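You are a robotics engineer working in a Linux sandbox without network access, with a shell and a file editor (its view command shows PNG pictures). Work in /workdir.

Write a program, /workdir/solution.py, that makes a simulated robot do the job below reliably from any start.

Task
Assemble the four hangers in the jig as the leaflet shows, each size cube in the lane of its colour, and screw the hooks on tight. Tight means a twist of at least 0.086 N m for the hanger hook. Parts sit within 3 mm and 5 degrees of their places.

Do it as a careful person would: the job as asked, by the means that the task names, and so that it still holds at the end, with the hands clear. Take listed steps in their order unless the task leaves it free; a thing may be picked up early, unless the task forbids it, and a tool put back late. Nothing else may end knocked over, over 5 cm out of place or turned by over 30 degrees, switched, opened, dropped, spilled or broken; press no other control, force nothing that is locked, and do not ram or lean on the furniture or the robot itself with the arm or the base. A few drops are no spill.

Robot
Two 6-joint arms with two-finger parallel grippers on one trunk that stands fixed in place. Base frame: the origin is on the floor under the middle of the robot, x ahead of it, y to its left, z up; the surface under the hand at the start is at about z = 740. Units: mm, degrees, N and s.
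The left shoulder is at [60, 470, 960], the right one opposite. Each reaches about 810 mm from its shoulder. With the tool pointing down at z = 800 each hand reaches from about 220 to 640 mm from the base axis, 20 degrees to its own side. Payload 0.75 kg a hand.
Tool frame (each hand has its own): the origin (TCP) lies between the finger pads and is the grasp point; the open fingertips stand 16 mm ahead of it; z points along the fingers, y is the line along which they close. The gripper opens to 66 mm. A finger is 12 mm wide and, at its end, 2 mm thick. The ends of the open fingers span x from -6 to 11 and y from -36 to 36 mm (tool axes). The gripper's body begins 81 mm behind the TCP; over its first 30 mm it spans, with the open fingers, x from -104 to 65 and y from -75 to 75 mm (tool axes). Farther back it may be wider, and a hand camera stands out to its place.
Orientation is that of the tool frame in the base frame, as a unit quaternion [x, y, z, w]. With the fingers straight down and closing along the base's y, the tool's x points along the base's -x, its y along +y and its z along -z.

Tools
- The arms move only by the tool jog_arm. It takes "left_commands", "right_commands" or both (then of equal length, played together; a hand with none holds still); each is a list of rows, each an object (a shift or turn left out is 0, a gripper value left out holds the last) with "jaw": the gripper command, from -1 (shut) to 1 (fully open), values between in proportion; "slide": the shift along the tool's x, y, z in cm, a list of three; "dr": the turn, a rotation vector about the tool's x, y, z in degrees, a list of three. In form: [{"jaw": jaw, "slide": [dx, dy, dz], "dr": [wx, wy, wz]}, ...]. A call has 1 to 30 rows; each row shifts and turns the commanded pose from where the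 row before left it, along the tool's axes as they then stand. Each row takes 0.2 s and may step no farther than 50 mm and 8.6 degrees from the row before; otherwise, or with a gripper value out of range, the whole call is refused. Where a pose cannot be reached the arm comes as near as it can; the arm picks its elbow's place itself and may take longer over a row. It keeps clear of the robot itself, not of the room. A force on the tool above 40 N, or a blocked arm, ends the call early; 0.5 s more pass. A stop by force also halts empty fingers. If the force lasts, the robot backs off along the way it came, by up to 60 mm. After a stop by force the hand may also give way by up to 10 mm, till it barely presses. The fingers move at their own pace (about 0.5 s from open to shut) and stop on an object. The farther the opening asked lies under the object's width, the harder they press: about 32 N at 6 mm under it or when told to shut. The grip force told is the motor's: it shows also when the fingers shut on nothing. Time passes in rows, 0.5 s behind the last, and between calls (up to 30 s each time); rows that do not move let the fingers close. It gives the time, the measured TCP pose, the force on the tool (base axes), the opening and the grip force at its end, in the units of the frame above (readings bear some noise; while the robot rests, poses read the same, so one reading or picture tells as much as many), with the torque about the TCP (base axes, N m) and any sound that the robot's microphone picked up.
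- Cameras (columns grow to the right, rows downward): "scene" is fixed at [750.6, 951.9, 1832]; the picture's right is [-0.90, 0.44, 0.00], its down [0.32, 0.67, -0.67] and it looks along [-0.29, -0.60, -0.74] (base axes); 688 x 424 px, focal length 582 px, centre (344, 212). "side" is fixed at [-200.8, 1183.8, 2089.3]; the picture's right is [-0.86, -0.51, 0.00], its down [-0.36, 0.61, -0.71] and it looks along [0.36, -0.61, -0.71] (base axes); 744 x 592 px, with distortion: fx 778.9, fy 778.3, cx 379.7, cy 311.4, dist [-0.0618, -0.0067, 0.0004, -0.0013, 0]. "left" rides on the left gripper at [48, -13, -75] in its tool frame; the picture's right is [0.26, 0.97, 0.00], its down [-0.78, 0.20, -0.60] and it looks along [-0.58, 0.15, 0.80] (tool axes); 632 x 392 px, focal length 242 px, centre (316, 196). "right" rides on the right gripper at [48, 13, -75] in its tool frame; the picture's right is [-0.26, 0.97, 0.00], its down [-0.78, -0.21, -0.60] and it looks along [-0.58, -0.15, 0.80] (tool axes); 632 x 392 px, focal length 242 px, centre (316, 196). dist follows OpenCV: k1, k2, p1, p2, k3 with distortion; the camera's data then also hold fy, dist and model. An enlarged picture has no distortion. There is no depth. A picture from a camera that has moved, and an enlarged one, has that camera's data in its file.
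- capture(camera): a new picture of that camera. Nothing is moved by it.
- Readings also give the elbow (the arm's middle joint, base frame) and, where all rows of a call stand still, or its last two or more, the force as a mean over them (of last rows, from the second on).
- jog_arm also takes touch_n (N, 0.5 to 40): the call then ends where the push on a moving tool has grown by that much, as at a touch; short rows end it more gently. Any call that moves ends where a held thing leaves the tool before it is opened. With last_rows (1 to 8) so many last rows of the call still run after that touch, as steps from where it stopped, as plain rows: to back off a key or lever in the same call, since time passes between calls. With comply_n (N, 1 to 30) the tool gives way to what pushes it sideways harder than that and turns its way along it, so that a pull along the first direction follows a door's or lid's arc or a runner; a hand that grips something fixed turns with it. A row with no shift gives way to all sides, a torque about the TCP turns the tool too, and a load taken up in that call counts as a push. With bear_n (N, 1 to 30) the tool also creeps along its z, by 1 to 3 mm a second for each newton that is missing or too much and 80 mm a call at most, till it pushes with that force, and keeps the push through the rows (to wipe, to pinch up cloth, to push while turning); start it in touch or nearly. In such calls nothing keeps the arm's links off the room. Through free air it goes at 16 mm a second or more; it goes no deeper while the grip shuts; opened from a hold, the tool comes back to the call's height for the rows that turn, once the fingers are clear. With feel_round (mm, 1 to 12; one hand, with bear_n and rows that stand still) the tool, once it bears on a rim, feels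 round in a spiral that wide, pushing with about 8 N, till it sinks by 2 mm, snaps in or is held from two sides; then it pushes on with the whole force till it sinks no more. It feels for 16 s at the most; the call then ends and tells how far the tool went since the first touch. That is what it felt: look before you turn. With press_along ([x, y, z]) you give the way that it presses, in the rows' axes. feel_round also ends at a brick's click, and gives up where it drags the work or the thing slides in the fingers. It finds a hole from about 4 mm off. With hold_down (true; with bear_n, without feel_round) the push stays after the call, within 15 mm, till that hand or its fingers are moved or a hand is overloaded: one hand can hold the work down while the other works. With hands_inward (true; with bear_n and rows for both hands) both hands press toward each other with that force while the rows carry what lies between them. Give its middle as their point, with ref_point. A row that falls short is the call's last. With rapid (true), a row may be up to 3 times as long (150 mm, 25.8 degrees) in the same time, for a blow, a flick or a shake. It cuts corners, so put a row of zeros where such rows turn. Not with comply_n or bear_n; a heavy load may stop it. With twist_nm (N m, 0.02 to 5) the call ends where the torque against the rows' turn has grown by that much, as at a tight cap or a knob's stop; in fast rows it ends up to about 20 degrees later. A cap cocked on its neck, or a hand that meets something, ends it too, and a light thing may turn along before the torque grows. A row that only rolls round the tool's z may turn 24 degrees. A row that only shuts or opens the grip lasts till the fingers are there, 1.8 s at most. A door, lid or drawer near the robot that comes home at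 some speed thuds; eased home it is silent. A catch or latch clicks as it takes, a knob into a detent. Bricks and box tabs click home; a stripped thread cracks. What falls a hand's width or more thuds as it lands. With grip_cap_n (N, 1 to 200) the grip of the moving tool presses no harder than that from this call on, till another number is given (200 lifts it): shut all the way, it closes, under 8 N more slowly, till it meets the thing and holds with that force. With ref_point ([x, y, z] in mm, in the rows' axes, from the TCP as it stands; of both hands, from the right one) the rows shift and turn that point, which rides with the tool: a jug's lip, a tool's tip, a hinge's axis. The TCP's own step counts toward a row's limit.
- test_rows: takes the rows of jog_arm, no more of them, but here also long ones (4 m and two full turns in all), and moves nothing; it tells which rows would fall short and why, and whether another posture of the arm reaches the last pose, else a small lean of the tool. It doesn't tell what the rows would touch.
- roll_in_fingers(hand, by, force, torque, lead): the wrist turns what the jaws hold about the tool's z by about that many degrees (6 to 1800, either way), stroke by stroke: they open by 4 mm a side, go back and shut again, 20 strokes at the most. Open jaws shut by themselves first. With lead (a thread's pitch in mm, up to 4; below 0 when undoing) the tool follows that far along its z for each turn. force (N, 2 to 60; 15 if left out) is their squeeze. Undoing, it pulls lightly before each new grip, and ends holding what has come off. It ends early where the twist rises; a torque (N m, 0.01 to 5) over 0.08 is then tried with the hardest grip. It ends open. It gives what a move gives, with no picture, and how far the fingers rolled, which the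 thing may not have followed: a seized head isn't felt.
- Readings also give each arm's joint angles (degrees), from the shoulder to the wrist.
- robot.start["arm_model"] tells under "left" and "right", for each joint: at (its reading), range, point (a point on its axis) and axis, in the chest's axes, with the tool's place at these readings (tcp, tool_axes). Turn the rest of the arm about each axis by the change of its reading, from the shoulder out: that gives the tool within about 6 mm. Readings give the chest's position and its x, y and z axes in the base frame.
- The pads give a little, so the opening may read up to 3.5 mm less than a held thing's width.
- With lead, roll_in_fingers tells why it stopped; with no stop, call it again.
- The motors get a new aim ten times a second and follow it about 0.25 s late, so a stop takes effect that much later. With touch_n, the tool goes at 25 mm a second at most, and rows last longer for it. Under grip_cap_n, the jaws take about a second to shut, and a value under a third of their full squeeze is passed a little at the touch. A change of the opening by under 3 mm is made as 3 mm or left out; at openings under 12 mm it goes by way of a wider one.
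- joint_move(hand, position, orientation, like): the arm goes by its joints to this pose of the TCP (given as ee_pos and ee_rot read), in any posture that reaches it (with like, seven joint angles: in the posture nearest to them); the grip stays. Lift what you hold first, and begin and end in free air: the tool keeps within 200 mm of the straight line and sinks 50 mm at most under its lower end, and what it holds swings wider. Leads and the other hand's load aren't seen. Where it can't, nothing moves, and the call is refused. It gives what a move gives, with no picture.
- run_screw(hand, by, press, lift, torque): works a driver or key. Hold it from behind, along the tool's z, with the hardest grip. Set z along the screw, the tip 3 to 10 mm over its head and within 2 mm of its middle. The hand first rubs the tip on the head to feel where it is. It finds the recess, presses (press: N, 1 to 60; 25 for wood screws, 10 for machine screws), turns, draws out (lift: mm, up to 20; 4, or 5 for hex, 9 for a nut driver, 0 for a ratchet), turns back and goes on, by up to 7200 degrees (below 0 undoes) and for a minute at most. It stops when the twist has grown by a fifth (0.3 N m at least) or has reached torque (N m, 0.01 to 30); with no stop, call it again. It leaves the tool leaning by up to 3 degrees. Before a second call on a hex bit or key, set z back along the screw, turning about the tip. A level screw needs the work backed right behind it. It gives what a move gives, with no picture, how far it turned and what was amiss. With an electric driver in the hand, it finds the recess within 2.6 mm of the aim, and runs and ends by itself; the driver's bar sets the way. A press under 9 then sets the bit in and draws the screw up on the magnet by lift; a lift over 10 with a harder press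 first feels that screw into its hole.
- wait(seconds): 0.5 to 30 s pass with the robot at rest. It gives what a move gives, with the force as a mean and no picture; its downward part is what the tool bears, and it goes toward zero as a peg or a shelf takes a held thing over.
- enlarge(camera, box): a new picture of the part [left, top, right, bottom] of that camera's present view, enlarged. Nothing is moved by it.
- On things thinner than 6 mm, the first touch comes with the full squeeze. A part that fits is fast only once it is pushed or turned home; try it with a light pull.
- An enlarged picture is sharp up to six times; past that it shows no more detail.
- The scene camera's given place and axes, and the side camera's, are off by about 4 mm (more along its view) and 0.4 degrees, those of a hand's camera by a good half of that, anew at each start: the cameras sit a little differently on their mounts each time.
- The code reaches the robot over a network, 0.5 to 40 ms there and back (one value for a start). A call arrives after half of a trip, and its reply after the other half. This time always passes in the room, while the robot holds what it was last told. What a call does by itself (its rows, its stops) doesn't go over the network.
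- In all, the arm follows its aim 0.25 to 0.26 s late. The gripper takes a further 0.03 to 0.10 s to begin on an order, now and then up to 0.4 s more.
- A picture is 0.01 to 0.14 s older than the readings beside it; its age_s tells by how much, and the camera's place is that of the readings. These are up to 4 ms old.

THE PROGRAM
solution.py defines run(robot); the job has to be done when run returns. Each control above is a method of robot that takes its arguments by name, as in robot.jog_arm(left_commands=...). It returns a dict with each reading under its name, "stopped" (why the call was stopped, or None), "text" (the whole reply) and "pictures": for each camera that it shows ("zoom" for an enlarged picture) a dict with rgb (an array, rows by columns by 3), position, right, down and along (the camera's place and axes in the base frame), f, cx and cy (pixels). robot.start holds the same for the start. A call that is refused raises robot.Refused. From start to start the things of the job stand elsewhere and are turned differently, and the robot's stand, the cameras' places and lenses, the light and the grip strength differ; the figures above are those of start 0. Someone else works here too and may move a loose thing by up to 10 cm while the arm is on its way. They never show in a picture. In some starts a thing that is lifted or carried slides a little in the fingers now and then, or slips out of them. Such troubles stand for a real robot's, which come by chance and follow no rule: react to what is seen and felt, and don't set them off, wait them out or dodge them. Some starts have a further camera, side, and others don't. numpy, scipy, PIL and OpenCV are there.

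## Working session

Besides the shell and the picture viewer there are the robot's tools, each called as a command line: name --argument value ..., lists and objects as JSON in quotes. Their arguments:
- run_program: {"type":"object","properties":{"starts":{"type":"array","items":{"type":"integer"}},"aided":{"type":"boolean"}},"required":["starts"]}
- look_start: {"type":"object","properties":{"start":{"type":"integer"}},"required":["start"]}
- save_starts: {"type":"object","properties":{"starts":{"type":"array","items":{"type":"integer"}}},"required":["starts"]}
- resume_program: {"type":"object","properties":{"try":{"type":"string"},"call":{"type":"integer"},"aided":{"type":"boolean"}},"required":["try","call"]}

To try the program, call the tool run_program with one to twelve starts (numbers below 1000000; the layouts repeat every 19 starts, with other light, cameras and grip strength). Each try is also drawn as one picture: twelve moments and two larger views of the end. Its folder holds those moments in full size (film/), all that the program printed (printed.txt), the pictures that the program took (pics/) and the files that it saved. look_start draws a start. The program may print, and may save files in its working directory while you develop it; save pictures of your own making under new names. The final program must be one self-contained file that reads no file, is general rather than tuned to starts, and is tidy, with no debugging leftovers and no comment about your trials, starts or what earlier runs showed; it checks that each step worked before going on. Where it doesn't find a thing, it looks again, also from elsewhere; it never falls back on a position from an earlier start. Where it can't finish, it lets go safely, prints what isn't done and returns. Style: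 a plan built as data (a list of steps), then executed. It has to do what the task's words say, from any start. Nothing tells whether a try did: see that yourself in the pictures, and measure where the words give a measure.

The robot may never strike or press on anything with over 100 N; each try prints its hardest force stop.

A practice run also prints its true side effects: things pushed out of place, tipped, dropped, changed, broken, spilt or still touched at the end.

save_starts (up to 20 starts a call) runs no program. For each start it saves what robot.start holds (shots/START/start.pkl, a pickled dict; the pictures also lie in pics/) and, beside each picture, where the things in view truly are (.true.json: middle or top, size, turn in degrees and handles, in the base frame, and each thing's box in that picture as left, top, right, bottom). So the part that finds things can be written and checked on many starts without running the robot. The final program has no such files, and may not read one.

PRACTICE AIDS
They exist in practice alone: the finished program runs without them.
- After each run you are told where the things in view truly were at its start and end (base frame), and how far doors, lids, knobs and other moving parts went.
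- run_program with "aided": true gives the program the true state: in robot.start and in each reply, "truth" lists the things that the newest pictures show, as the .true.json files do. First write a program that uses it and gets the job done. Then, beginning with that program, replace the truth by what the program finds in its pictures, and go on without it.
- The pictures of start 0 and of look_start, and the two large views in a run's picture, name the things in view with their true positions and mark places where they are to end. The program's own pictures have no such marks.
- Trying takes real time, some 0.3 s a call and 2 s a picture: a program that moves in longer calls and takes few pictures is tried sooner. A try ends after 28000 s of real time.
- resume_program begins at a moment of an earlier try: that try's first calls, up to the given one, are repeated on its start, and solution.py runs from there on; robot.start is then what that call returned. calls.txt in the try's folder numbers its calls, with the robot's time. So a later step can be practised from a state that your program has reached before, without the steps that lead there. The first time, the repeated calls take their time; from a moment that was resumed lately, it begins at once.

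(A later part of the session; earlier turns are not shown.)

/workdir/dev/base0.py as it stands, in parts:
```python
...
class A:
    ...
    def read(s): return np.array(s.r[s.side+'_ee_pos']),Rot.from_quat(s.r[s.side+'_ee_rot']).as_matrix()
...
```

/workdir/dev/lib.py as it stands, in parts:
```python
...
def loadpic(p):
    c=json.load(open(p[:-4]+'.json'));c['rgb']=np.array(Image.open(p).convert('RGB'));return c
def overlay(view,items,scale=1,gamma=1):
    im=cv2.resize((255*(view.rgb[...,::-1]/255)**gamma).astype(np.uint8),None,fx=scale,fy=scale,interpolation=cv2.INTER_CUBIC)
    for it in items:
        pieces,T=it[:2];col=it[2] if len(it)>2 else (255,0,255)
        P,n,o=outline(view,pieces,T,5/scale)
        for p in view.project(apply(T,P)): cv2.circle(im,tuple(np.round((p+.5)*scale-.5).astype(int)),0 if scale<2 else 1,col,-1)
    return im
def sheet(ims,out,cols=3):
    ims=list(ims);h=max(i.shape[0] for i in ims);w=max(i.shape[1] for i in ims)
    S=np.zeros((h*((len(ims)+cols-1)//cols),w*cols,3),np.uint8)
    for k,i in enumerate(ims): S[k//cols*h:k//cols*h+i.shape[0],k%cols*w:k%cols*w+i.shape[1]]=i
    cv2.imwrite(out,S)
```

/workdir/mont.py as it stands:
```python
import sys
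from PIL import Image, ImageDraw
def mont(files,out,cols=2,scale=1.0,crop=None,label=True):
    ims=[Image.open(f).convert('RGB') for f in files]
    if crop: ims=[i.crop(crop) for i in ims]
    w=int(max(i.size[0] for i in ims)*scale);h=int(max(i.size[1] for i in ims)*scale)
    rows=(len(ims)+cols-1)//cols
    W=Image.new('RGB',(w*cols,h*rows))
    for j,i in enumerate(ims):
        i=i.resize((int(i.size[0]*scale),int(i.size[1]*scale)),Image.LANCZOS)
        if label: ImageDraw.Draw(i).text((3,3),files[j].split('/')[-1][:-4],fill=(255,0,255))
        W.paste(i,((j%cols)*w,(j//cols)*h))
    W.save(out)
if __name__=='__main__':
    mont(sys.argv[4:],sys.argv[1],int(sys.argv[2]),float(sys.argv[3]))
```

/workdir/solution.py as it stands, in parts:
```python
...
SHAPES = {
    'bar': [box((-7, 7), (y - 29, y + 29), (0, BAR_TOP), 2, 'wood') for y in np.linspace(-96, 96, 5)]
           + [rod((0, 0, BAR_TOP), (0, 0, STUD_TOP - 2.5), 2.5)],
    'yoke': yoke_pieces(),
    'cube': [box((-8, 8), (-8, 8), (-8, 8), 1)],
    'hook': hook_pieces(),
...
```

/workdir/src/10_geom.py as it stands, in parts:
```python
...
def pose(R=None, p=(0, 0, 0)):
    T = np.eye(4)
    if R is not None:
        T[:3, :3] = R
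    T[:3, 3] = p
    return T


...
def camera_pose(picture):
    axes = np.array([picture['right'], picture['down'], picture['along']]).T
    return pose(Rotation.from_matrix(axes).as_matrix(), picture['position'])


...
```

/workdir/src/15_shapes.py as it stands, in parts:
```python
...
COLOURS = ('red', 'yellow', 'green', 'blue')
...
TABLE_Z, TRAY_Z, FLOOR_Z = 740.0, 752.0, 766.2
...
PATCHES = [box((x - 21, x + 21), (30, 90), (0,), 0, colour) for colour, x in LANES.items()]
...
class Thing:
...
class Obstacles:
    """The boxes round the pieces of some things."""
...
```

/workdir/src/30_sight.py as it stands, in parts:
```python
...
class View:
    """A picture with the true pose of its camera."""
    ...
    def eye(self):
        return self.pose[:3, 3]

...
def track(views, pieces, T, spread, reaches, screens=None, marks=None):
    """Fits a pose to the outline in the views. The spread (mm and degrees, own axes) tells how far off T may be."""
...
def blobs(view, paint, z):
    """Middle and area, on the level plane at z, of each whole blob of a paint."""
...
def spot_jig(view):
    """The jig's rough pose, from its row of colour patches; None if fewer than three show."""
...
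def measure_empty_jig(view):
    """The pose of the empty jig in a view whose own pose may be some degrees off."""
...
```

```bash
cd /workdir; cat src/20_arm.py src/30_sight.py
```

```text
# ---------------------------------------------------------------- the arms

class Arm:
    """One arm. Joint vectors are readings; poses are true ones, as far as the arm is calibrated."""

    JOINTS = [0, 1, 3, 4, 5, 6]
    LEAST_KNEE = 32 * RAD
    LEAST_WRIST = 12 * RAD

    def __init__(self, robot, side):
        self.robot, self.side = robot, side
        model = robot.start['arm_model'][side]
        points = np.array(model['point'])[self.JOINTS]
        upper = points[2] - points[1]
        self.sense = model['axis'][0][2]
        self.shoulder = points[1] + np.round(robot.start['chest position'])
        self.upper = np.linalg.norm(upper)
        self.bend = math.atan2((rot_z(self.sense * model['at'][0] * RAD).T @ upper)[0], upper[2]) - model['at'][1] * RAD
        self.fore = np.linalg.norm(points[4] - points[2])
        self.hand = np.linalg.norm(model['tcp'] - points[4])
        self.limits = np.array(model['range'])[self.JOINTS] * RAD + np.array([5, -5]) * RAD
        self.limits[2, 0], self.limits[4, 0] = self.LEAST_KNEE, self.LEAST_WRIST
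        self.errors = np.zeros(15)      # of the joints' zeros (6), the shoulder's place (3), the camera's mount (6)
        self.note(robot.start)
        self.whole_view = robot.start['pictures'][side]
        self.mount = inv(self.links(self.q)[2]) @ camera_pose(self.whole_view)
        self.aim = self.q - self.slack(self.q)[0]       # what the motors were last told
        self.wish = self.q.copy()                       # where that was meant to bring the joints
        self.drift = np.zeros(6)
        self.load, self.hold = None, np.eye(4)          # the part in the fingers, and its pose in the tool frame

    def links(self, q):
        """Elbow, wrist and tool pose of the ideal arm."""
        base = rot_z(self.sense * q[0])
        elbow = self.shoulder + base @ rot_y(q[1] + self.bend)[:, 2] * self.upper
        fore = base @ rot_y(q[1] + q[2])
        wrist = elbow + fore[:, 2] * self.fore
        R = fore @ rot_z(self.sense * q[3]) @ rot_y(q[4]) @ rot_z(self.sense * q[5])
        return elbow, wrist, pose(R, wrist + R[:, 2] * self.hand)

    def tool(self, q, errors=None):
        errors = self.errors if errors is None else errors
        return shifted(self.links(q + errors[:6])[2], errors[6:9])

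    @property
    def tcp(self):
        return self.tool(self.q)

    @property
    def lens(self):
        """The hand camera's pose in the tool frame."""
        return nudged(self.mount, self.errors[9:])

    def joints(self, T):
        """The readings at which the tool truly has this pose, or None if it is out of range."""
        w = T[:3, 3] - T[:3, 2] * self.hand - self.shoulder - self.errors[6:9]
        c = (w @ w - self.upper ** 2 - self.fore ** 2) / (2 * self.upper * self.fore)
        if abs(c) > 1:
            return None
        knee, heading = math.acos(c), math.atan2(w[1], w[0])
        lift = (math.atan2(math.hypot(w[0], w[1]), w[2])
                - math.atan2(self.fore * math.sin(knee), self.upper + self.fore * c))
        M = (rot_z(heading) @ rot_y(lift + knee)).T @ T[:3, :3]
        q = np.array([self.sense * heading, lift - self.bend, knee + self.bend,
                      self.sense * math.atan2(M[1, 2], M[0, 2]), math.acos(min(1.0, M[2, 2])),
                      self.sense * math.atan2(M[2, 1], -M[2, 0])]) - self.errors[:6]
        return q if np.all((q > self.limits[:, 0]) & (q < self.limits[:, 1])) else None

    def bearing(self, point):
        return math.atan2(point[1] - self.shoulder[1], point[0] - self.shoulder[0])

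    def slack(self, q):
        """How far the joints sag from their aim, and how far friction makes them trail it."""
        lever = math.sin(q[1] + self.bend) + 0.6 * math.sin(q[1] + q[2])
        return (np.array([0, lever, 0.35, 0, 0.1, 0]) * RAD,
                np.array([0.17, 0.25 + 0.52 * lever, 0.38, 0.05, 0.08, 0]) * RAD)

    def note(self, reply):
        """Takes in a reply. The rounded joint angles are sharpened with the tool's and the elbow's readings."""
        read = {key[len(self.side) + 1:]: value for key, value in reply.items() if key.startswith(self.side)}
        rough = np.array(read['joint angles'])[self.JOINTS] * RAD
        axes = Rotation.from_quat(read['ee_rot']).as_matrix()

        def misfit(q):
            elbow, _, T = self.links(q)
            return np.r_[(q - rough) / (0.04 * RAD), (T[:3, 3] - read['ee_pos']) / 0.06,
                         (elbow - read['elbow']) / 0.15, rotvec(axes.T @ T[:3, :3]) / (0.05 * RAD)]

        self.q = rough - np.linalg.lstsq(slopes(misfit, rough), misfit(rough), rcond=None)[0]
        self.opening = read['finger_gap']
        self.force, self.moment = np.array(read['ft_force']), np.array(read['moment'])

    def rows(self, path):
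        """Rows that take the joints along the path, with sag and friction allowed for."""
        rows = []
        for q in path:
            sag, friction = self.slack(q)
            aim = q - sag + friction * np.clip((q - self.wish) / (0.04 * RAD), -1, 1) - self.drift
            length, angle = gap(self.links(self.aim)[2], self.links(aim)[2])
            for step in np.linspace(self.aim, aim, 2 + int(max(length / 45, angle / (8 * RAD))))[1:]:
                move = inv(self.links(self.aim)[2]) @ self.links(step)[2]
                rows.append({'slide': (move[:3, 3] / 10).tolist(), 'dr': (rotvec(move[:3, :3]) / RAD).tolist()})
                self.aim = step
            self.wish = np.array(q)
        return rows

    def play(self, rows, **options):
        for first in range(0, len(rows), 30):
            reply = self.robot.jog_arm(**{self.side + '_commands': rows[first:first + 30]}, **options)
            self.note(reply)
            if reply['stopped']:
                self.aim, self.wish = self.q - self.slack(self.q)[0], self.q.copy()
                raise Trouble(f"the {self.side} arm was stopped: {reply['stopped']}")

    def follow(self, path, learn=0.0, rest=0):
        """Moves along the path. In free air, a share of the miss is learnt for the next move."""
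        self.wish = self.q.copy()
        self.play(self.rows(path) + [{}] * rest)
        self.drift += learn * (self.q - self.wish)

    def straight(self, start, goal, step=10.0):
        length, angle = gap(start, goal)
        path = [self.joints(between(start, goal, share)) for share in eased(max(length / step, angle / (5 * RAD)))]
        if any(q is None for q in path):
            raise Trouble(f'the {self.side} arm does not reach')
        return path

    def glide(self, goal, step=10.0, learn=0.0, rest=0):
        self.follow(self.straight(self.tcp, goal, step), learn, rest)

    def settle(self, goal, within=0.6, point=(0, 0, 0)):
        """Homes in on the goal, in free air, till a point of the tool frame is that near its place sideways."""
        for _ in range(6):
            self.glide(goal, learn=0.35)
            miss = apply(self.tcp, point) - apply(goal, point)
            if np.linalg.norm(miss[:2]) < within and abs(miss[2]) < 2 * within:
                break

    def jaws(self, opening, **options):
        self.play([{'jaw': float(np.clip(opening / 33 - 1, -1, 1))}], **options)

    def lifted(self, q, rise):
        """The joints for a hand that much higher, drawn in as far as the reach demands."""
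        T = raised(self.tool(q), rise)
        inward = -rot_z(self.bearing(T[:3, 3] - T[:3, 2] * self.hand))[:, 0]
        options = (self.joints(shifted(T, back * inward)) for back in range(0, 200, 10))
        return next((option for option in options if option is not None), None)

    def strain(self, q):
        """How awkward a posture is: zero in mid range, growing towards the limits and the stretched arm."""
        room = np.minimum(q - self.limits[:, 0], self.limits[:, 1] - q) / RAD
        return float((np.maximum(1 - room / [10, 10, 22, 50, 20, 25], 0) ** 2).sum())

    def points(self, T, opening=None, hold=None, kind=None):
        """Points on the hand at pose T, and on what it holds."""
        if hold is None and opening is None and self.load:
            hold, kind = self.hold, self.load.kind
        points = hand_points(round(self.opening if opening is None else opening))
        return apply(T, points if hold is None else np.r_[points, apply(hold, part_points(kind))])

    def reset_aim(self):
        """Tells the motors their aim outright, which rows alone cannot. Only in free air."""
        self.aim, self.drift = self.q - self.slack(self.q)[0], np.zeros(6)
        T = self.links(self.aim)[2]
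        self.note(self.robot.joint_move(hand=self.side, position=T[:3, 3].tolist(),
                                        orientation=Rotation.from_matrix(T[:3, :3]).as_quat().tolist()))


# ---------------------------------------------------------------- pictures

class View:
    """A picture with the true pose of its camera."""

    def __init__(self, picture, T, mount):
        self.rgb = np.asarray(picture['rgb'], np.float32)
        self.f, self.centre = picture['f'], np.array([picture['cx'], picture['cy']]) - 0.5
        self.size = np.array(self.rgb.shape[1::-1])
        self.pose, self.mount = T, mount
        self.tints = {}

    @property
    def eye(self):
        return self.pose[:3, 3]

    def depth(self, points):
        return (points - self.eye) @ self.pose[:3, 2]

    def project(self, points):
        seen = (points - self.eye) @ self.pose[:3, :3]
        return seen[..., :2] / np.maximum(seen[..., 2:], 1) * self.f + self.centre

    def shows(self, pixels, border=0):
        return ((pixels > border) & (pixels < self.size - 1 - border)).all(-1)

    def hit(self, pixels, z):
        """Where the pixels' rays meet the level plane at height z."""
        flat = (np.asarray(pixels, float) - self.centre) / self.f
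        rays = np.concatenate([flat, np.ones_like(flat[..., :1])], -1) @ self.pose[:3, :3].T
        return self.eye + rays * ((z - self.eye[2]) / np.minimum(rays[..., 2:], -1e-3))

    def tint(self, paint):
        if paint not in self.tints:
            self.tints[paint] = tint(cv2.GaussianBlur(self.rgb, (0, 0), 0.7), paint)
        return self.tints[paint]


def look(arm, target=None, span=None):
    """A picture by the arm's camera; with a target, enlarged to show span (mm) round it."""
    picture, whole = None, arm.whole_view
    if target is not None:
        seen = apply(inv(arm.tcp @ arm.lens), target)
        size = np.array(whole['rgb'].shape[1::-1])
        half = size / 2 * np.clip(span * whole['f'] / max(seen[2], 1) / size[1], 1 / 6, 1)
        middle = np.clip(seen[:2] / max(seen[2], 1) * whole['f'] + [whole['cx'], whole['cy']], half, size - half)
        if half[0] < 0.45 * size[0]:
            frame = np.r_[middle - half, middle + half].tolist()
            picture = arm.robot.enlarge(camera=arm.side, box=frame)['pictures']['zoom']
    picture = picture or arm.robot.capture(camera=arm.side)['pictures'][arm.side]
    mount = inv(arm.links(arm.q)[2]) @ camera_pose(picture)
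    return View(picture, arm.tcp @ nudged(mount, arm.errors[9:]), mount)


def tint(rgb, paint):
    """How strongly the colours lean to a paint: about 0.4 or more for the paint itself, about 0 for all else."""
    r, g, b = np.moveaxis(rgb, -1, 0)
    lean = {'red': lambda: np.minimum(r - g, r - 2.5 * g + 1.5 * b),
            'yellow': lambda: np.minimum(r - b, g - b - 1.3 * (r - g)),
            'green': lambda: g - np.maximum(r, b),
            'blue': lambda: b - np.maximum(r, g),
            'wood': lambda: g - b}[paint]()
    return np.maximum(lean, 0) / (rgb.max(-1) + 30)


def sample(image, pixels):
    pixels = pixels.astype(np.float32)
    return cv2.remap(image, pixels[..., 0], pixels[..., 1], cv2.INTER_LINEAR)


def outline(view, pieces, T, spacing=4):
    """Points on the outline of the pieces (in their frame), its outward normals in the picture, and their pieces."""
    eye = apply(inv(T), view.eye)
    points, normals, owners, hulls = [], [], [], []
    for index, piece in enumerate(pieces):
        world = apply(T, piece.corners)
        if view.depth(world).min() < 15:
            continue
        pixels = view.project(world)
        order = cv2.convexHull(pixels.astype(np.float32), returnPoints=False)[:, 0]
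        if len(order) < 2:
            continue
        a, b = piece.corners[order], piece.corners[np.roll(order, -1)]
        along = pixels[np.roll(order, -1)] - pixels[order]
        outward = unit(np.cross(b - eye, a - eye))
        hulls.append((index, outward, piece.radius))
        for k, length in enumerate(np.linalg.norm(along, axis=1)):
            count = min(int(length / spacing + 0.5), 30)
            share = (np.arange(count)[:, None] + 0.5) / max(count, 1)
            points.append(a[k] + share * (b[k] - a[k]) + piece.radius * outward[k])
            normals.append(np.tile([along[k, 1] / length, -along[k, 0] / length], (count, 1)))
            owners.append(np.full(count, index))
    if not points:
        return np.zeros((0, 3)), np.zeros((0, 2)), np.zeros(0, int)
    points, normals, owners = np.concatenate(points), np.concatenate(normals), np.concatenate(owners)
    free = view.shows(view.project(apply(T, points)), 4)
    probes = apply(inv(T), view.eye + np.c_[(view.project(apply(T, points)) + 1.5 * normals - view.centre) / view.f,
                                            np.ones(len(points))] @ view.pose[:3, :3].T
                   * view.depth(apply(T, points))[:, None]) - eye
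    for index, outward, radius in hulls:
        if len(outward) > 2:
            free &= (owners == index) | ((probes @ outward.T).max(1) > radius)
    return points[free], normals[free], owners[free]


def edges(view, pieces, T, reach, screens=None):
    """Seeks the outline within reach (mm) of where it should be: its points, their pixels, normals, share found."""
    points, normals, owners = outline(view, pieces, T)
    paints = np.array([piece.paint for piece in pieces])[owners]
    wanted = paints != 'chrome'
    if screens is not None and len(points):
        wanted &= ~screens.hide(view.eye, apply(T, points))
    points, normals, paints = points[wanted], normals[wanted], paints[wanted]
    if not len(points):
        return points, normals, normals, 0
    world = apply(T, points)
    pixels = view.project(world)
    limit = np.maximum(reach * view.f / view.depth(world), 2.5)
    steps = np.arange(-math.ceil(min(limit.max(), 90)) - 4, math.ceil(min(limit.max(), 90)) + 4.1)
    lines = pixels[:, None] + steps[:, None] * normals[:, None]
    inside = np.zeros(lines.shape[:2], np.float32)
    for paint in set(paints):
        inside[paints == paint] = sample(view.tint(paint), lines[paints == paint])
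    drop = cv2.filter2D(inside, -1, np.array([[1, 1, 1, 1, 0, -1, -1, -1, -1]], np.float32) / 4)
    score = np.where(abs(steps) <= limit[:, None], drop * (1 - 0.3 * abs(steps) / limit[:, None]), -1)
    best = score.argmax(1)
    pixels = pixels + steps[best, None] * normals
    fine = np.arange(-4, 4.1, 0.5)
    profile = sample(view.rgb, pixels[:, None] + fine[:, None] * normals[:, None])
    within, without = profile[:, :3].mean(1), profile[:, -3:].mean(1)
    contrast = within - without
    share = ((profile - without[:, None]) * contrast[:, None]).sum(2) / ((contrast ** 2).sum(1)[:, None] + 1)
    pixels = pixels + (share.clip(0, 1).sum(1) * 0.5 - 4.25)[:, None] * normals
    good = ((drop[np.arange(len(best)), best] > 0.12) & view.shows(pixels, 5) & (np.linalg.norm(contrast, axis=1) > 20)
            & ~finger_like(without))
    return points[good], pixels[good], normals[good], len(points)


def finger_like(rgb):
    return (rgb.max(-1) < 80) & (rgb.max(-1) - rgb.min(-1) < 0.3 * rgb.max(-1) + 3)


@dataclass
class Fit:
    pose: np.ndarray
    weight: np.ndarray      # the inverse covariance of a nudge of the pose, from the pictures alone
    agreeing: int
    sought: int


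def track(views, pieces, T, spread, reaches, screens=None, marks=None):
    """Fits a pose to the outline in the views. The spread (mm and degrees, own axes) tells how far off T may be."""
    prior = np.diag(1 / (np.array(spread) * [1, 1, 1, RAD, RAD, RAD]) ** 2)
    x = np.zeros(6)
    for reach in reaches:
        found = [(view, *edges(view, pieces, nudged(T, x), reach, screens)) for view in views]
        if marks and reach < 3:
            found += [(view, *marks(view, nudged(T, x))) for view in views]
        if sum(len(entry[1]) for entry in found) < 6:
            return Fit(T, np.zeros((6, 6)), 0, max(1, sum(entry[4] for entry in found)))

        def misses(y):
            return np.concatenate([((view.project(apply(nudged(T, y), points)) - pixels) * normals).sum(1)
                                   for view, points, pixels, normals, _ in found])

        per_mm = np.concatenate([entry[0].f / entry[0].depth(apply(T, entry[1])) for entry in found])
        scale = np.maximum(0.2 * reach * per_mm, 0.5)
        for _ in range(4):
            miss, J = misses(x), slopes(misses, x)
            trust = 1 / (scale ** 2 + miss ** 2) / 4
            weight = J.T @ (J * trust[:, None])
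            x = x - np.linalg.solve(weight + prior, J.T @ (trust * miss) + prior @ x)
    return Fit(nudged(T, x), weight, int((abs(misses(x)) < 2.5 * scale).sum()), sum(entry[4] for entry in found))


def blobs(view, paint, z):
    """Middle and area, on the level plane at z, of each whole blob of a paint."""
    masks = [(view.tint(paint) > level).astype(np.uint8) for level in (0.18, 0.27, 0.36, 0.45)]
    found = []
    for contour in [c for mask in masks for c in cv2.findContours(mask, cv2.RETR_EXTERNAL, cv2.CHAIN_APPROX_NONE)[0]]:
        if len(contour) >= 8 and view.shows(contour[:, 0], 1).all():
            moments = cv2.moments(view.hit(cv2.convexHull(contour)[:, 0], z)[:, :2].astype(np.float32))
            if moments['m00'] > 1:
                found.append((np.array([moments['m10'] / moments['m00'], moments['m01'] / moments['m00'], z]),
                              moments['m00']))
    return found


def label_marks(view, T):
    """The middles of the jig's white labels, in the form that edges gives."""
    points, pixels = [], []
    for label in LABELS:
        middle = label
        for half in ((12, 16), (8.5, 13), (8.5, 13)):
            spots = middle + np.stack(np.meshgrid(*[np.arange(-h, h + 0.1, 0.4) for h in half], [0]), -1)[:, :, 0]
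            at = view.project(apply(T, spots))
            rgb = sample(view.rgb, at)
            white = np.maximum(rgb[..., 2] - 1.15 * np.percentile(rgb[..., 2], 45) - 3, 0) * (spots[..., 0] > -127.5)
            middle = (spots * white[..., None]).sum((0, 1)) / white.sum() if white.sum() > 1 else middle
        extent = np.sqrt(((spots - middle) ** 2 * white[..., None]).sum((0, 1)) / max(white.sum(), 1))
        if (view.shows(at, 1).all() and 2.8 < extent[0] < 4.3 and 4.6 < extent[1] < 6.2
                and (rgb[..., 0] < 0.55 * np.median(rgb[..., 0])).mean() < 0.003):
            points += [label] * 16
            pixels += [view.project(apply(T, middle))] * 16
    return np.reshape(points, (-1, 3)), np.reshape(pixels, (-1, 2)), np.tile(np.eye(2), (len(points) // 2, 1)), len(points)


def spot_jig(view):
    """The jig's rough pose, from its row of colour patches; None if fewer than three show."""
    spots = [(LANES[colour], middle) for colour in COLOURS for middle, area in blobs(view, colour, FLOOR_Z)
             if 1200 < area < 4500]
    best = []
    for lane_a, a in spots:
        for lane_b, b in spots:
            if lane_b > lane_a and 0.8 < np.linalg.norm(b - a) / (lane_b - lane_a) < 1.25:
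                row = sorted({lane: p for lane, p in spots
                              if np.linalg.norm(a + (b - a) * (lane - lane_a) / (lane_b - lane_a) - p) < 15}.items())
                best = max(best, row, key=len)
    if len(best) < 3:
        return None
    across = best[-1][1] - best[0][1]
    R = rot_z(math.atan2(across[1], across[0]))
    return pose(R, np.mean([p - R @ (lane, 60, 0) for lane, p in best], axis=0))


def measure_empty_jig(view):
    """The pose of the empty jig in a view whose own pose may be some degrees off."""
    rough = spot_jig(view)
    if rough is None:
        return None
    fit = track([view], PATCHES, rough, (20, 20, 20, 5, 5, 5), (14, 8, 4), Obstacles([Thing('jig', rough)]))
    fit = track([view], PATCHES, fit.pose, (20, 20, 20, 5, 5, 5), (4, 2, 1, 1), Obstacles([Thing('jig', fit.pose)]),
                label_marks)
    return fit if fit.agreeing > max(60, 0.5 * fit.sought) else None
```

```bash
cd /workdir; cat src/40_calib.py src/50_cell.py dev/probe2.py dev/lib.py
```

```text
# ---------------------------------------------------------------- calibration

ERROR_SPREAD = np.r_[np.full(6, 3 * RAD), 2, 2, 10, np.full(3, 2.5), np.full(3, 0.25 * RAD)]


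@dataclass
class Sighting:
    """Where the jig stood before a hand's camera at some joint readings."""
    arm: Arm
    q: np.ndarray
    mount: np.ndarray
    jig: np.ndarray
    whitening: np.ndarray

    def misfit(self, errors, jig):
        miss = inv(self.arm.tool(self.q, errors) @ nudged(self.mount, errors[9:]) @ self.jig) @ jig
        return self.whitening @ np.r_[miss[:3, 3], rotvec(miss[:3, :3])]


def sighting(arm, view, fit):
    floor = np.diag(np.r_[np.full(3, 0.3), np.full(3, 0.04 * RAD)] ** 2)
    whitening = np.linalg.cholesky(np.linalg.inv(np.linalg.inv(fit.weight) + floor)).T
    return Sighting(arm, arm.q.copy(), view.mount, inv(view.pose) @ fit.pose, whitening)


def adjust(sightings, jig):
    """Fits the arms' errors and the jig's place to the sightings. Gives the jig's pose and each sighting's misfit."""
    arms = list(dict.fromkeys(s.arm for s in sightings))

    def unpack(x):
        return dict(zip(arms, x[3:].reshape(-1, 15) * ERROR_SPREAD)), flat_pose((x[0], x[1], FLOOR_Z), x[2] * RAD)

    def misfit(x):
        errors, T = unpack(x)
        return np.concatenate([s.misfit(errors[s.arm], T) for s in sightings] + [x[3:]])

    start = np.concatenate([jig[:2, 3], [yaw_of(jig) / RAD]] + [arm.errors / ERROR_SPREAD for arm in arms])
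    result = least_squares(misfit, start, loss='soft_l1', f_scale=2.5, max_nfev=40)
    errors, jig = unpack(result.x)
    for arm in arms:
        arm.errors = errors[arm]
    return jig, np.linalg.norm(result.fun[:6 * len(sightings)].reshape(-1, 6), axis=1)


def viewpoints(arm, target, headings, slants, rolls, distances):
    """The postures from which the arm's camera sees the target, in the part of its picture that the fingers leave free.

    Angles are in degrees: headings count from the shoulder's bearing, slants from straight down."""
    for heading, slant, roll, distance in product(headings, slants, rolls, distances):
        R = rot_z(arm.bearing(target) + heading * RAD) @ rot_y(math.pi - slant * RAD) @ rot_z((roll + 90) * RAD)
        q = arm.joints(pose(R @ rot_x(-14 * RAD), target - distance * R[:, 2]) @ inv(arm.lens))
        if q is not None:
            yield q


# ---------------------------------------------------------------- the workplace

def fixture(T, *pieces):
    return Thing('fixture', T, pieces=list(pieces))


class Cell:
    """What is known of the workplace, and moves that keep clear of it."""

    def __init__(self, robot):
        self.robot = robot
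        self.left, self.right = self.arms = [Arm(robot, 'left'), Arm(robot, 'right')]
        self.things = [fixture(np.eye(4), box((0, 1200), (-900, 900), (0, TABLE_Z)),
                               box((-200, 182), (-610, 610), (0, 838)))]
        self.unknown = fixture(np.eye(4), box((0, 1200), (-900, 900), (0, 850)))     # till the table is surveyed
        self.things.append(self.unknown)
        self.jig = None

    def other(self, arm):
        return self.right if arm is self.left else self.left

    def obstacles(self, arm, *but):
        """Everything that the arm may hit, the other hand included."""
        other = self.other(arm)
        hand = fixture(other.tcp, box((-30, 30), (-60, 60), (-80, 16)), box((-106, 67), (-78, 78), (-240, -72)))
        return Obstacles([thing for thing in self.things if thing is not arm.load and thing not in but] + [hand])

    def route(self, arm, goal):
        """The lowest way to the goal that keeps clear of everything, as joint vectors."""
        room = self.obstacles(arm)
        ends = [arm.tcp, arm.tool(goal)]
        tight = [room.clearance(arm.points(T)) for T in ends]
        for rise in (0, 30, 60, 100, 150, 210):
            top = min(T[2, 3] for T in ends) + rise
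            via = [q if top <= T[2, 3] else arm.lifted(q, top - T[2, 3]) for q, T in zip((arm.q, goal), ends)]
            if any(q is None for q in via):
                continue
            path = []
            for a, b in zip([arm.q] + via, via + [goal]):
                if a is not b:
                    length, angle = gap(arm.tool(a), arm.tool(b))
                    path += [a + share * (b - a) for share in eased(max(length / 36, angle / (7 * RAD), abs(b - a).max() / (9 * RAD)))]
            checks = [arm.tool(q) for pair in zip([arm.q] + path, path) for q in (sum(pair) / 2, pair[1])]
            if all(room.clearance(arm.points(T)) > min([22] + [0.8 * c - 1 + 0.2 * gap(T, end)[0] for c, end in zip(tight, ends)])
                   for T in checks):
                return path
        raise Trouble(f'no clear way for the {arm.side} arm')

    def travel(self, arm, goal):
        path = self.route(arm, goal)
        arm.drift[:] = 0
        arm.follow(path, rest=2)

    def park(self, arm):
        side = np.sign(arm.shoulder[1])
        self.travel(arm, arm.joints(pose(hand_axes(0, 0), (arm.shoulder[0] + 300, arm.shoulder[1] - 70 * side, 1010))))

    def free_views(self, arm, postures, margin=30):
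        room = self.obstacles(arm)
        return [q for q in postures if arm.strain(q) < 0.7 and room.clearance(arm.points(arm.tool(q))) > margin]

    def find_jig(self, arm):
        """Looks round from above till the empty jig is seen."""
        for heading, reach in product((50, 35, 65), (470, 380)):
            R = hand_axes(-np.sign(arm.shoulder[1]) * heading * RAD, 10 * RAD)
            self.travel(arm, arm.joints(pose(R, (arm.shoulder + reach * unit(-R[:, 0] * (1, 1, 0))) * (1, 1, 0) + 990 * UP)))
            view = look(arm)
            fit = measure_empty_jig(view)
            if fit:
                return sighting(arm, view, fit), fit.pose
        raise Trouble('the jig is not to be seen')

    def calibrate(self):
        """Finds the jig, and from pictures of it how the hands truly stand at given readings."""
        self.jig = self.jig or Thing('jig', np.eye(4))
        sightings = []
        for arm in self.arms:
            self.park(arm)
            arm.reset_aim()
        for arm in reversed(self.arms):
            first, rough = self.find_jig(arm)
            own = [first]
            jig = adjust(own, rough)[0]
            options = self.free_views(arm, viewpoints(arm, apply(jig, (0, 25, 0)), (-40, -20, 0, 20, 40), (10, 22, 34, 46),
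                                                      (-50, -25, 0, 25, 50), (240, 310)), 25)
            visited = [arm.q]
            while len(own) < 8 and len(visited) < 15:
                spread = np.array([min(np.linalg.norm(q - old) for old in visited) for q in options])
                near = np.array([np.linalg.norm(q - arm.q) for q in options])
                visited.append(options[int(np.argmax(spread - 0.35 * near))])
                self.travel(arm, visited[-1])
                view = look(arm)
                fit = measure_empty_jig(view)
                if fit:
                    own.append(sighting(arm, view, fit))
                    jig = adjust(own, jig)[0]
            self.park(arm)
            sightings += own
        self.jig.pose, misfits = adjust(sightings, jig)
        self.sightings = sightings
        print(misfits.round(1))
        self.things.append(self.jig)
import pickle,sys
SHOTS=[]
def snap(tag,arm,target=None,span=None,**extra):
    v=look(arm,target,span);SHOTS.append(dict(tag=tag,side=arm.side,rgb=v.rgb.astype(np.uint8),f=v.f,c=v.centre+.5,pose=v.pose,tcp=arm.tcp,opening=arm.opening,hold=arm.hold,**extra));return v
def scene(robot,P,k=6,cam='scene'):
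    c=robot.start['pictures'].get(cam) if not hasattr(robot,'_p') else robot._p[cam]
    X=np.array(P)-c['position'];u=c['cx']+c['f']*(X@c['right'])/(X@c['along']);w=c['cy']+c['f']*(X@c['down'])/(X@c['along'])
    H,W=c['rgb'].shape[:2];robot.enlarge(camera=cam,box=[u-W/2/k,w-H/2/k,u+W/2/k,w+H/2/k])
def truth(robot):
    T=robot.start['truth'];out={}
    for t in T:
        k=t['name'].split()[-1];out.setdefault(k,[]).append(t)
    return out
def choose(C,arm,part,grips,goals,opening,shut,lift,drop):
    best=None;room=C.obstacles(arm,part)
    for G,pref in grips:
        pick=part.pose@G;q=arm.joints(pick);q2=arm.joints(raised(pick,lift))
        if q is None or q2 is None: continue
        c1=room.clearance(arm.points(pick,opening))
        for goal in goals:
            put=goal@G;q3=arm.joints(put);q4=arm.joints(raised(put,drop))
            if q3 is None or q4 is None: continue
            c=min(c1,room.clearance(arm.points(put,opening)))
            cost=pref+sum(arm.strain(x) for x in(q,q2,q3,q4))+max(0,1-c/15)**2*5+(100 if c<2 else 0)
            if best is None or cost<best[0]: best=(cost,G,goal,c)
    return best
def back(T,d): return shifted(T,d*unit(UP-T[:3,2]))
def pick(C,arm,part,G,opening,lift,tag):
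    T=part.pose@G
    arm.jaws(opening)
    C.travel(arm,arm.joints(back(T,50)));snap(tag+' before',arm,part=part.pose)
    arm.glide(back(T,15),learn=.5);arm.settle(T);snap(tag+' open',arm,part=part.pose)
    arm.jaws(0);arm.load,arm.hold=part,inv(arm.tcp)@part.pose
    print(tag,'opening',arm.opening,'miss',(arm.tcp[:3,3]-T[:3,3]).round(1));snap(tag+' shut',arm)
    arm.glide(raised(T,lift),rest=1);print('  lifted',arm.opening);snap(tag+' lifted',arm);snap(tag+' liftedz',arm,arm.tcp[:3,3],55)
def put(C,arm,goal,drop,opening,tag,point,engage):
    part=arm.load;T=goal@inv(arm.hold);pt=apply(arm.hold,point)
    C.travel(arm,arm.joints(raised(T,drop)));arm.glide(raised(T,engage+3),learn=.5);arm.settle(raised(T,engage+3),point=pt)
    snap(tag+' over',arm,goal=goal);snap(tag+' overz',arm,apply(arm.tcp,pt),55,goal=goal);scene(C.robot,apply(arm.tcp,pt))
    for z in list(np.arange(engage-4,2,-10))+[0,-3]:
        arm.glide(raised(T,z),step=5);print('  z',z,(apply(arm.tcp,pt)-apply(goal,point)).round(1),arm.force)
        if (apply(arm.tcp,pt)-apply(goal,point))[2]>z+8 and z>0: print('BLOCKED');break
    arm.jaws(opening);arm.load=None;part.pose=goal
    arm.glide(back(T,40));snap(tag+' done',arm,goal=goal)
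def run(robot):
  try:
    C=Cell(robot);C.calibrate();L,R=C.arms
    for A in C.arms: print(A.side,(A.errors[:6]/RAD).round(2),A.errors[6:12].round(2),(A.errors[12:]/RAD).round(2))
    print(C.jig.place,yaw_of(C.jig.pose)/RAD)
    tr=truth(robot);j=tr['jig'][0];J=flat_pose((*j['centre'][:2],FLOOR_Z),(j['yaw']+90)*RAD)
    W=C.jig.pose@inv(J);print('world shift',W[:3,3],yaw_of(W)/RAD)
    mk=lambda k,t,z,dy=0:Thing(k,W@flat_pose((*t['centre'][:2],z),(t['yaw']+dy)*RAD),t['name'].split()[0])
    bars=[mk('bar',t,752,90) for t in tr['bar']];yokes=[mk('yoke',t,752,90) for t in tr['yoke']];hooks=[mk('hook',t,752) for t in tr['hook']]
    cubes={t['name'].split()[0]:mk('cube',t,t['centre'][2]) for t in tr['cube']}
    hooks.append(Thing('hook',shifted(hooks[-1].pose,(0,-68,0))))
    C.things.remove(C.unknown);C.things+=bars+yokes+hooks+list(cubes.values())+[fixture(C.jig.pose,box((-160,157),(-450,438),(-40,-14.2)),box((195,400),(-300,160),(-40,250)))]
    for n,col in enumerate(['yellow','red']):
        lane=C.jig.pose@pose(None,(LANES[col],0,0));sym=[lane,lane@pose(rot_z(math.pi))]
        b=choose(C,L,bars[n],[(pose(hand_axes(h*RAD,t*RAD),(0,0,z)),t/60+(85-z)/60) for h in range(-90,31,15) for t in range(0,61,10) for z in(65,78)],sym,22,2,25,36)
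        print('bar',b[0],b[3],b[1].round(2).tolist());pick(C,L,bars[n],b[1],22,25,'bar');put(C,L,b[2],36,22,'bar',(0,0,0),24)
    C.park(L)
    for n,col in enumerate(['yellow','red']):
        lane=C.jig.pose@pose(None,(LANES[col],0,BAR_TOP));sym=[lane]
        b=choose(C,R,yokes[n],[(pose(hand_axes(90*RAD,t*RAD),(0,-s,46-s*.17+4)),t/60) for t in range(0+20*n,61,5) for s in(25,)],sym,32,12,25,58)
        print('yoke',b[0],b[3],b[1].round(2).tolist());pick(C,R,yokes[n],b[1],32,25,'yoke');put(C,R,b[2],58,32,'yoke',(0,0,34),48)
    C.park(R)
    for n,col in enumerate(['yellow','red']):
        lane=C.jig.pose@pose(None,(LANES[col],0,YOKE_TOP+8));sym=[lane@pose(rot_z(k*math.pi/2)) for k in range(4)]
        b=choose(C,L,cubes[col],[(pose(hand_axes(h*RAD,t*RAD))@pose(None,(-2,0,-9)),t/60) for h in range(0,360,90) for t in range(0,61,5)],sym,32,14,25,40)
        print('cube',b[0],b[3],b[1].round(2).tolist());pick(C,L,cubes[col],b[1],32,25,'cube');put(C,L,b[2],40,32,'cube',(0,0,-8),24)
    C.park(L)
    pickle.dump(dict(errors=[A.errors for A in C.arms],things=[(t.kind,t.pose,t.colour,[(p.corners,p.radius,p.paint) for p in t.pieces]) for t in C.things],jig=C.jig.pose,start=robot.start),open('state.pkl','wb'))
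    robot.wait(seconds=.5)
  finally: pickle.dump(SHOTS,open('shots.pkl','wb'))
import glob,pickle,json,sys,time,os
from PIL import Image
for _f in sorted(glob.glob('/workdir/src/*.py')): exec(compile(open(_f).read(),_f,'exec'))
np.set_printoptions(precision=2,suppress=True,linewidth=180)
def loadpic(p):
    c=json.load(open(p[:-4]+'.json'));c['rgb']=np.array(Image.open(p).convert('RGB'));return c
def overlay(view,items,scale=1,gamma=1):
    im=cv2.resize((255*(view.rgb[...,::-1]/255)**gamma).astype(np.uint8),None,fx=scale,fy=scale,interpolation=cv2.INTER_CUBIC)
    for it in items:
        pieces,T=it[:2];col=it[2] if len(it)>2 else (255,0,255)
        P,n,o=outline(view,pieces,T,5/scale)
        for p in view.project(apply(T,P)): cv2.circle(im,tuple(np.round((p+.5)*scale-.5).astype(int)),0 if scale<2 else 1,col,-1)
    return im
def sheet(ims,out,cols=3):
    ims=list(ims);h=max(i.shape[0] for i in ims);w=max(i.shape[1] for i in ims)
    S=np.zeros((h*((len(ims)+cols-1)//cols),w*cols,3),np.uint8)
    for k,i in enumerate(ims): S[k//cols*h:k//cols*h+i.shape[0],k%cols*w:k%cols*w+i.shape[1]]=i
    cv2.imwrite(out,S)
```

```bash
cd /workdir; ls runs runs/012_start7/pics; python3 mont.py /tmp/m.png 3 0.8 runs/012_start7/pics/*_left.png
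```

```text
runs:
002_start8
003_start17
004_start17
005_start22
005_start3
006_start3
007_start22
007_start3
008_start3
009_start22
009_start3
010_start22
010_start3
011_start7
012_start7

runs/012_start7/pics:
000_left.json
000_left.png
000_right.json
000_right.png
000_scene.json
000_scene.png
000_side.json
000_side.png
007_right.json
007_right.png
010_right.json
010_right.png
012_right.json
012_right.png
016_right.json
016_right.png
019_right.json
019_right.png
021_right.json
021_right.png
024_right.json
024_right.png
026_right.json
026_right.png
030_left.json
030_left.png
033_left.json
033_left.png
035_left.json
035_left.png
037_left.json
037_left.png
040_left.json
040_left.png
042_left.json
042_left.png
```

View /tmp/m.png

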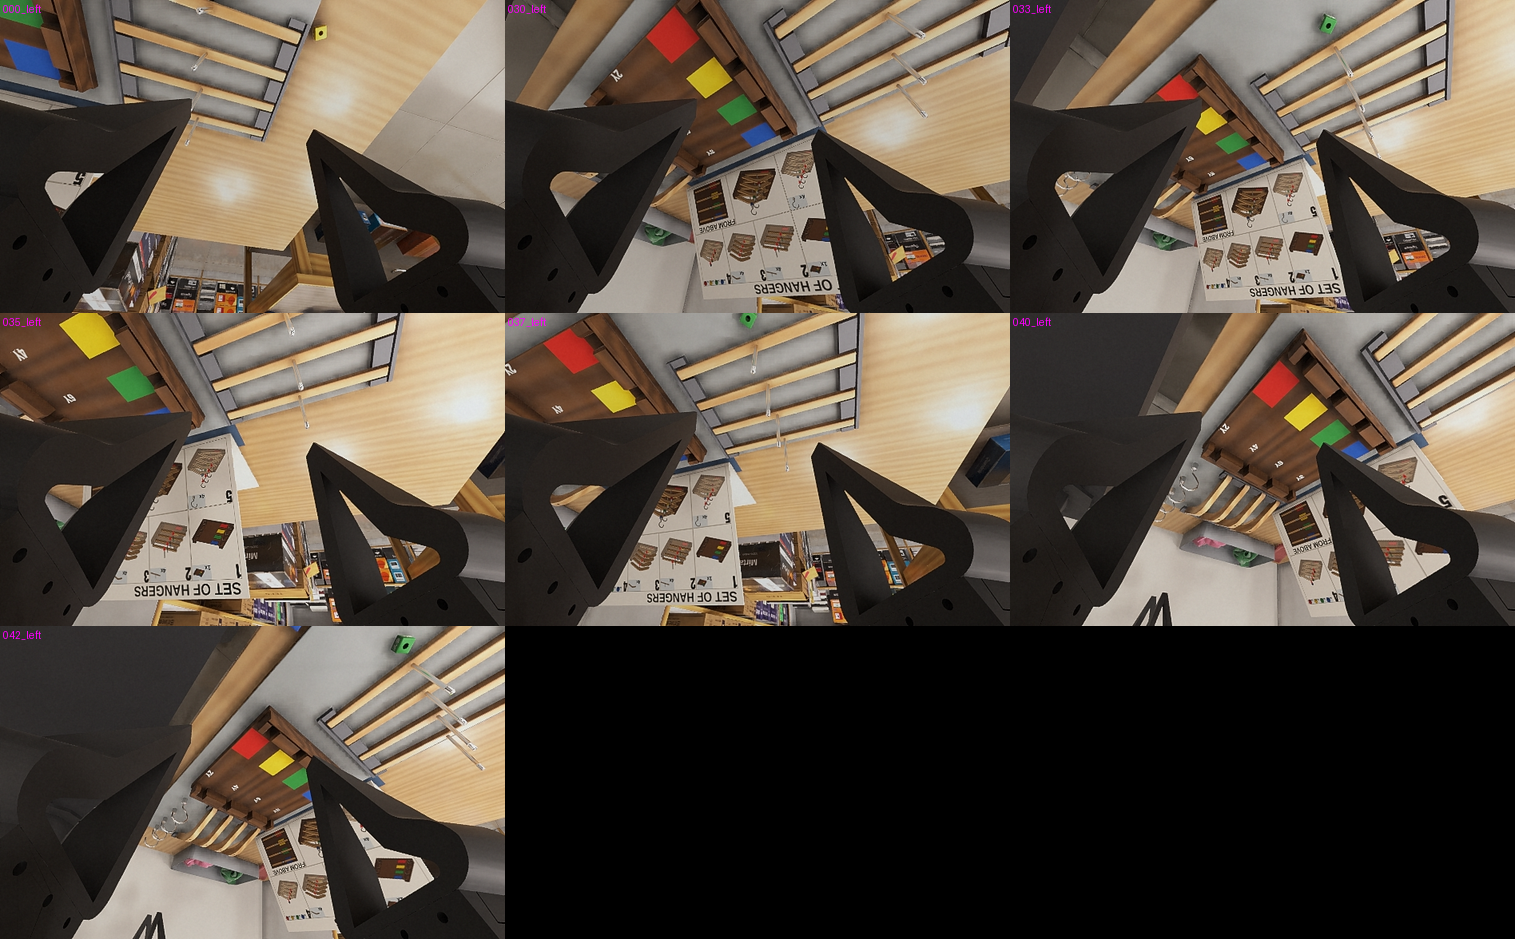

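```bash
cd /workdir; cat > /tmp/a.py <<'E'
exec(open('/workdir/dev/lib.py').read())
ims=[]
for p in sorted(glob.glob('runs/012_start7/pics/*_left.png')):
    c=loadpic(p);v=View(c,camera_pose(c),np.eye(4))
    print(p,v.eye,[(col,[(m[:2].round(),round(a)) for m,a in blobs(v,col,FLOOR_Z) if 900<a<6000][:1]) for col in COLOURS])
    r=spot_jig(v)
    if r is None: continue
    fit = track([v], PATCHES, r, (20, 20, 20, 5, 5, 5), (14, 8, 4), Obstacles([Thing('jig', r)]))
    f2 = track([v], PATCHES, fit.pose, (20, 20, 20, 5, 5, 5), (4, 2, 1, 1), Obstacles([Thing('jig', fit.pose)]),label_marks)
    print(fit.agreeing,fit.sought,f2.agreeing,f2.sought,f2.pose[:3,3])
    ims.append(overlay(v,[(PATCHES,r,(0,255,255)),(PATCHES,f2.pose)],1.5))
if ims: sheet(ims,'/tmp/m.png',2)
E
python3 /tmp/a.py
```

```text
runs/012_start7/pics/000_left.png [ 368.6  284.4 1080.6] [('red', [(array([1371.,  454.]), 1251)]), ('yellow', []), ('green', []), ('blue', [(array([731., 720.]), 1228)])]
runs/012_start7/pics/030_left.png [ 312.1  147.5 1055.1] [('red', [(array([ 1421., -1108.]), 1100)]), ('yellow', [(array([438.,   0.]), 2573)]), ('green', [(array([437.,   1.]), 2262)]), ('blue', [(array([503.,   0.]), 2276)])]
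0 1 32 32 [403.61 -64.89 755.81]
runs/012_start7/pics/033_left.png [ 256.5  218.4 1055.1] [('red', [(array([1460.,  194.]), 1075)]), ('yellow', [(array([1336.,  146.]), 1340)]), ('green', [(array([432.,   3.]), 2109)]), ('blue', [(array([497.,   3.]), 2141)])]
0 1 18 19 [396.83 -56.74 761.56]
runs/012_start7/pics/035_left.png [ 389.4  226.4 1055.5] [('red', [(array([1533.,  443.]), 3028)]), ('yellow', [(array([2855., -427.]), 3162)]), ('green', [(array([437.,  -3.]), 2322)]), ('blue', [(array([2731., -588.]), 4406)])]
runs/012_start7/pics/037_left.png [ 314.9  276.5 1055.3] [('red', [(array([1485.,  224.]), 1298)]), ('yellow', [(array([2919., -438.]), 3142)]), ('green', [(array([2734., -375.]), 2551)]), ('blue', [(array([2696., -576.]), 5627)])]
runs/012_start7/pics/040_left.png [ 221.1   92.6 1053.4] [('red', [(array([1552., -995.]), 1161)]), ('yellow', [(array([436.,   0.]), 2442)]), ('green', [(array([436.,   1.]), 2129)]), ('blue', [(array([501.,  11.]), 1276)])]
0 1 48 48 [408.83 -62.02 754.65]
runs/012_start7/pics/042_left.png [ 182.4  173.6 1054. ] [('red', [(array([ 752., -468.]), 4188)]), ('yellow', [(array([1101.,  -73.]), 1152)]), ('green', [(array([429.,   2.]), 1884)]), ('blue', [])]
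0 1 48 48 [405.37 -60.41 753.06]
```

```bash
cd /workdir; python3 - <<'E'
s=open('src/30_sight.py').read()
a=s.index("    fit = track([view], PATCHES, rough")
s=s[:a]+'''    for reaches, marks in (((14, 8, 4), None), ((4, 2, 1, 1), label_marks)):
        blocks = Obstacles([Thing('jig', rough, pieces=SHAPES['jig'][1:])])
        fit = track([view], PATCHES, rough, (20, 20, 20, 5, 5, 5), reaches, blocks, marks)
        rough = fit.pose
    return fit if fit.agreeing > max(60, 0.5 * fit.sought) else None
'''
open('src/30_sight.py','w').write(s)
E
cat > /tmp/a.py <<'E'
exec(open('/workdir/dev/lib.py').read())
for p in sorted(glob.glob('runs/012_start7/pics/*[lr]*t.png')):
    c=loadpic(p);v=View(c,camera_pose(c),np.eye(4))
    f=measure_empty_jig(v)
    if f: print(p,f.agreeing,f.sought,f.pose[:3,3])
E
python3 /tmp/a.py;  cat src/*.py dev/probe2.py > solution.py
```

```text
runs/012_start7/pics/000_right.png 204 205 [411.54 -74.75 764.8 ]
runs/012_start7/pics/007_right.png 188 188 [413.31 -69.43 765.78]
runs/012_start7/pics/010_right.png 147 151 [412.74 -63.33 770.29]
runs/012_start7/pics/012_right.png 188 188 [406.48 -67.72 763.34]
runs/012_start7/pics/016_right.png 192 202 [418.51 -82.94 761.54]
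runs/012_start7/pics/019_right.png 180 185 [417.94 -76.3  761.94]
runs/012_start7/pics/021_right.png 176 186 [418.53 -68.76 767.33]
runs/012_start7/pics/024_right.png 165 171 [415.99 -69.65 765.08]
runs/012_start7/pics/026_right.png 166 177 [418.89 -73.78 763.88]
runs/012_start7/pics/030_left.png 169 182 [405.1  -63.54 757.46]
runs/012_start7/pics/033_left.png 86 112 [402.84 -64.31 754.48]
runs/012_start7/pics/040_left.png 158 189 [408.99 -63.06 754.17]
runs/012_start7/pics/042_left.png 126 156 [407.15 -64.08 750.32]
```

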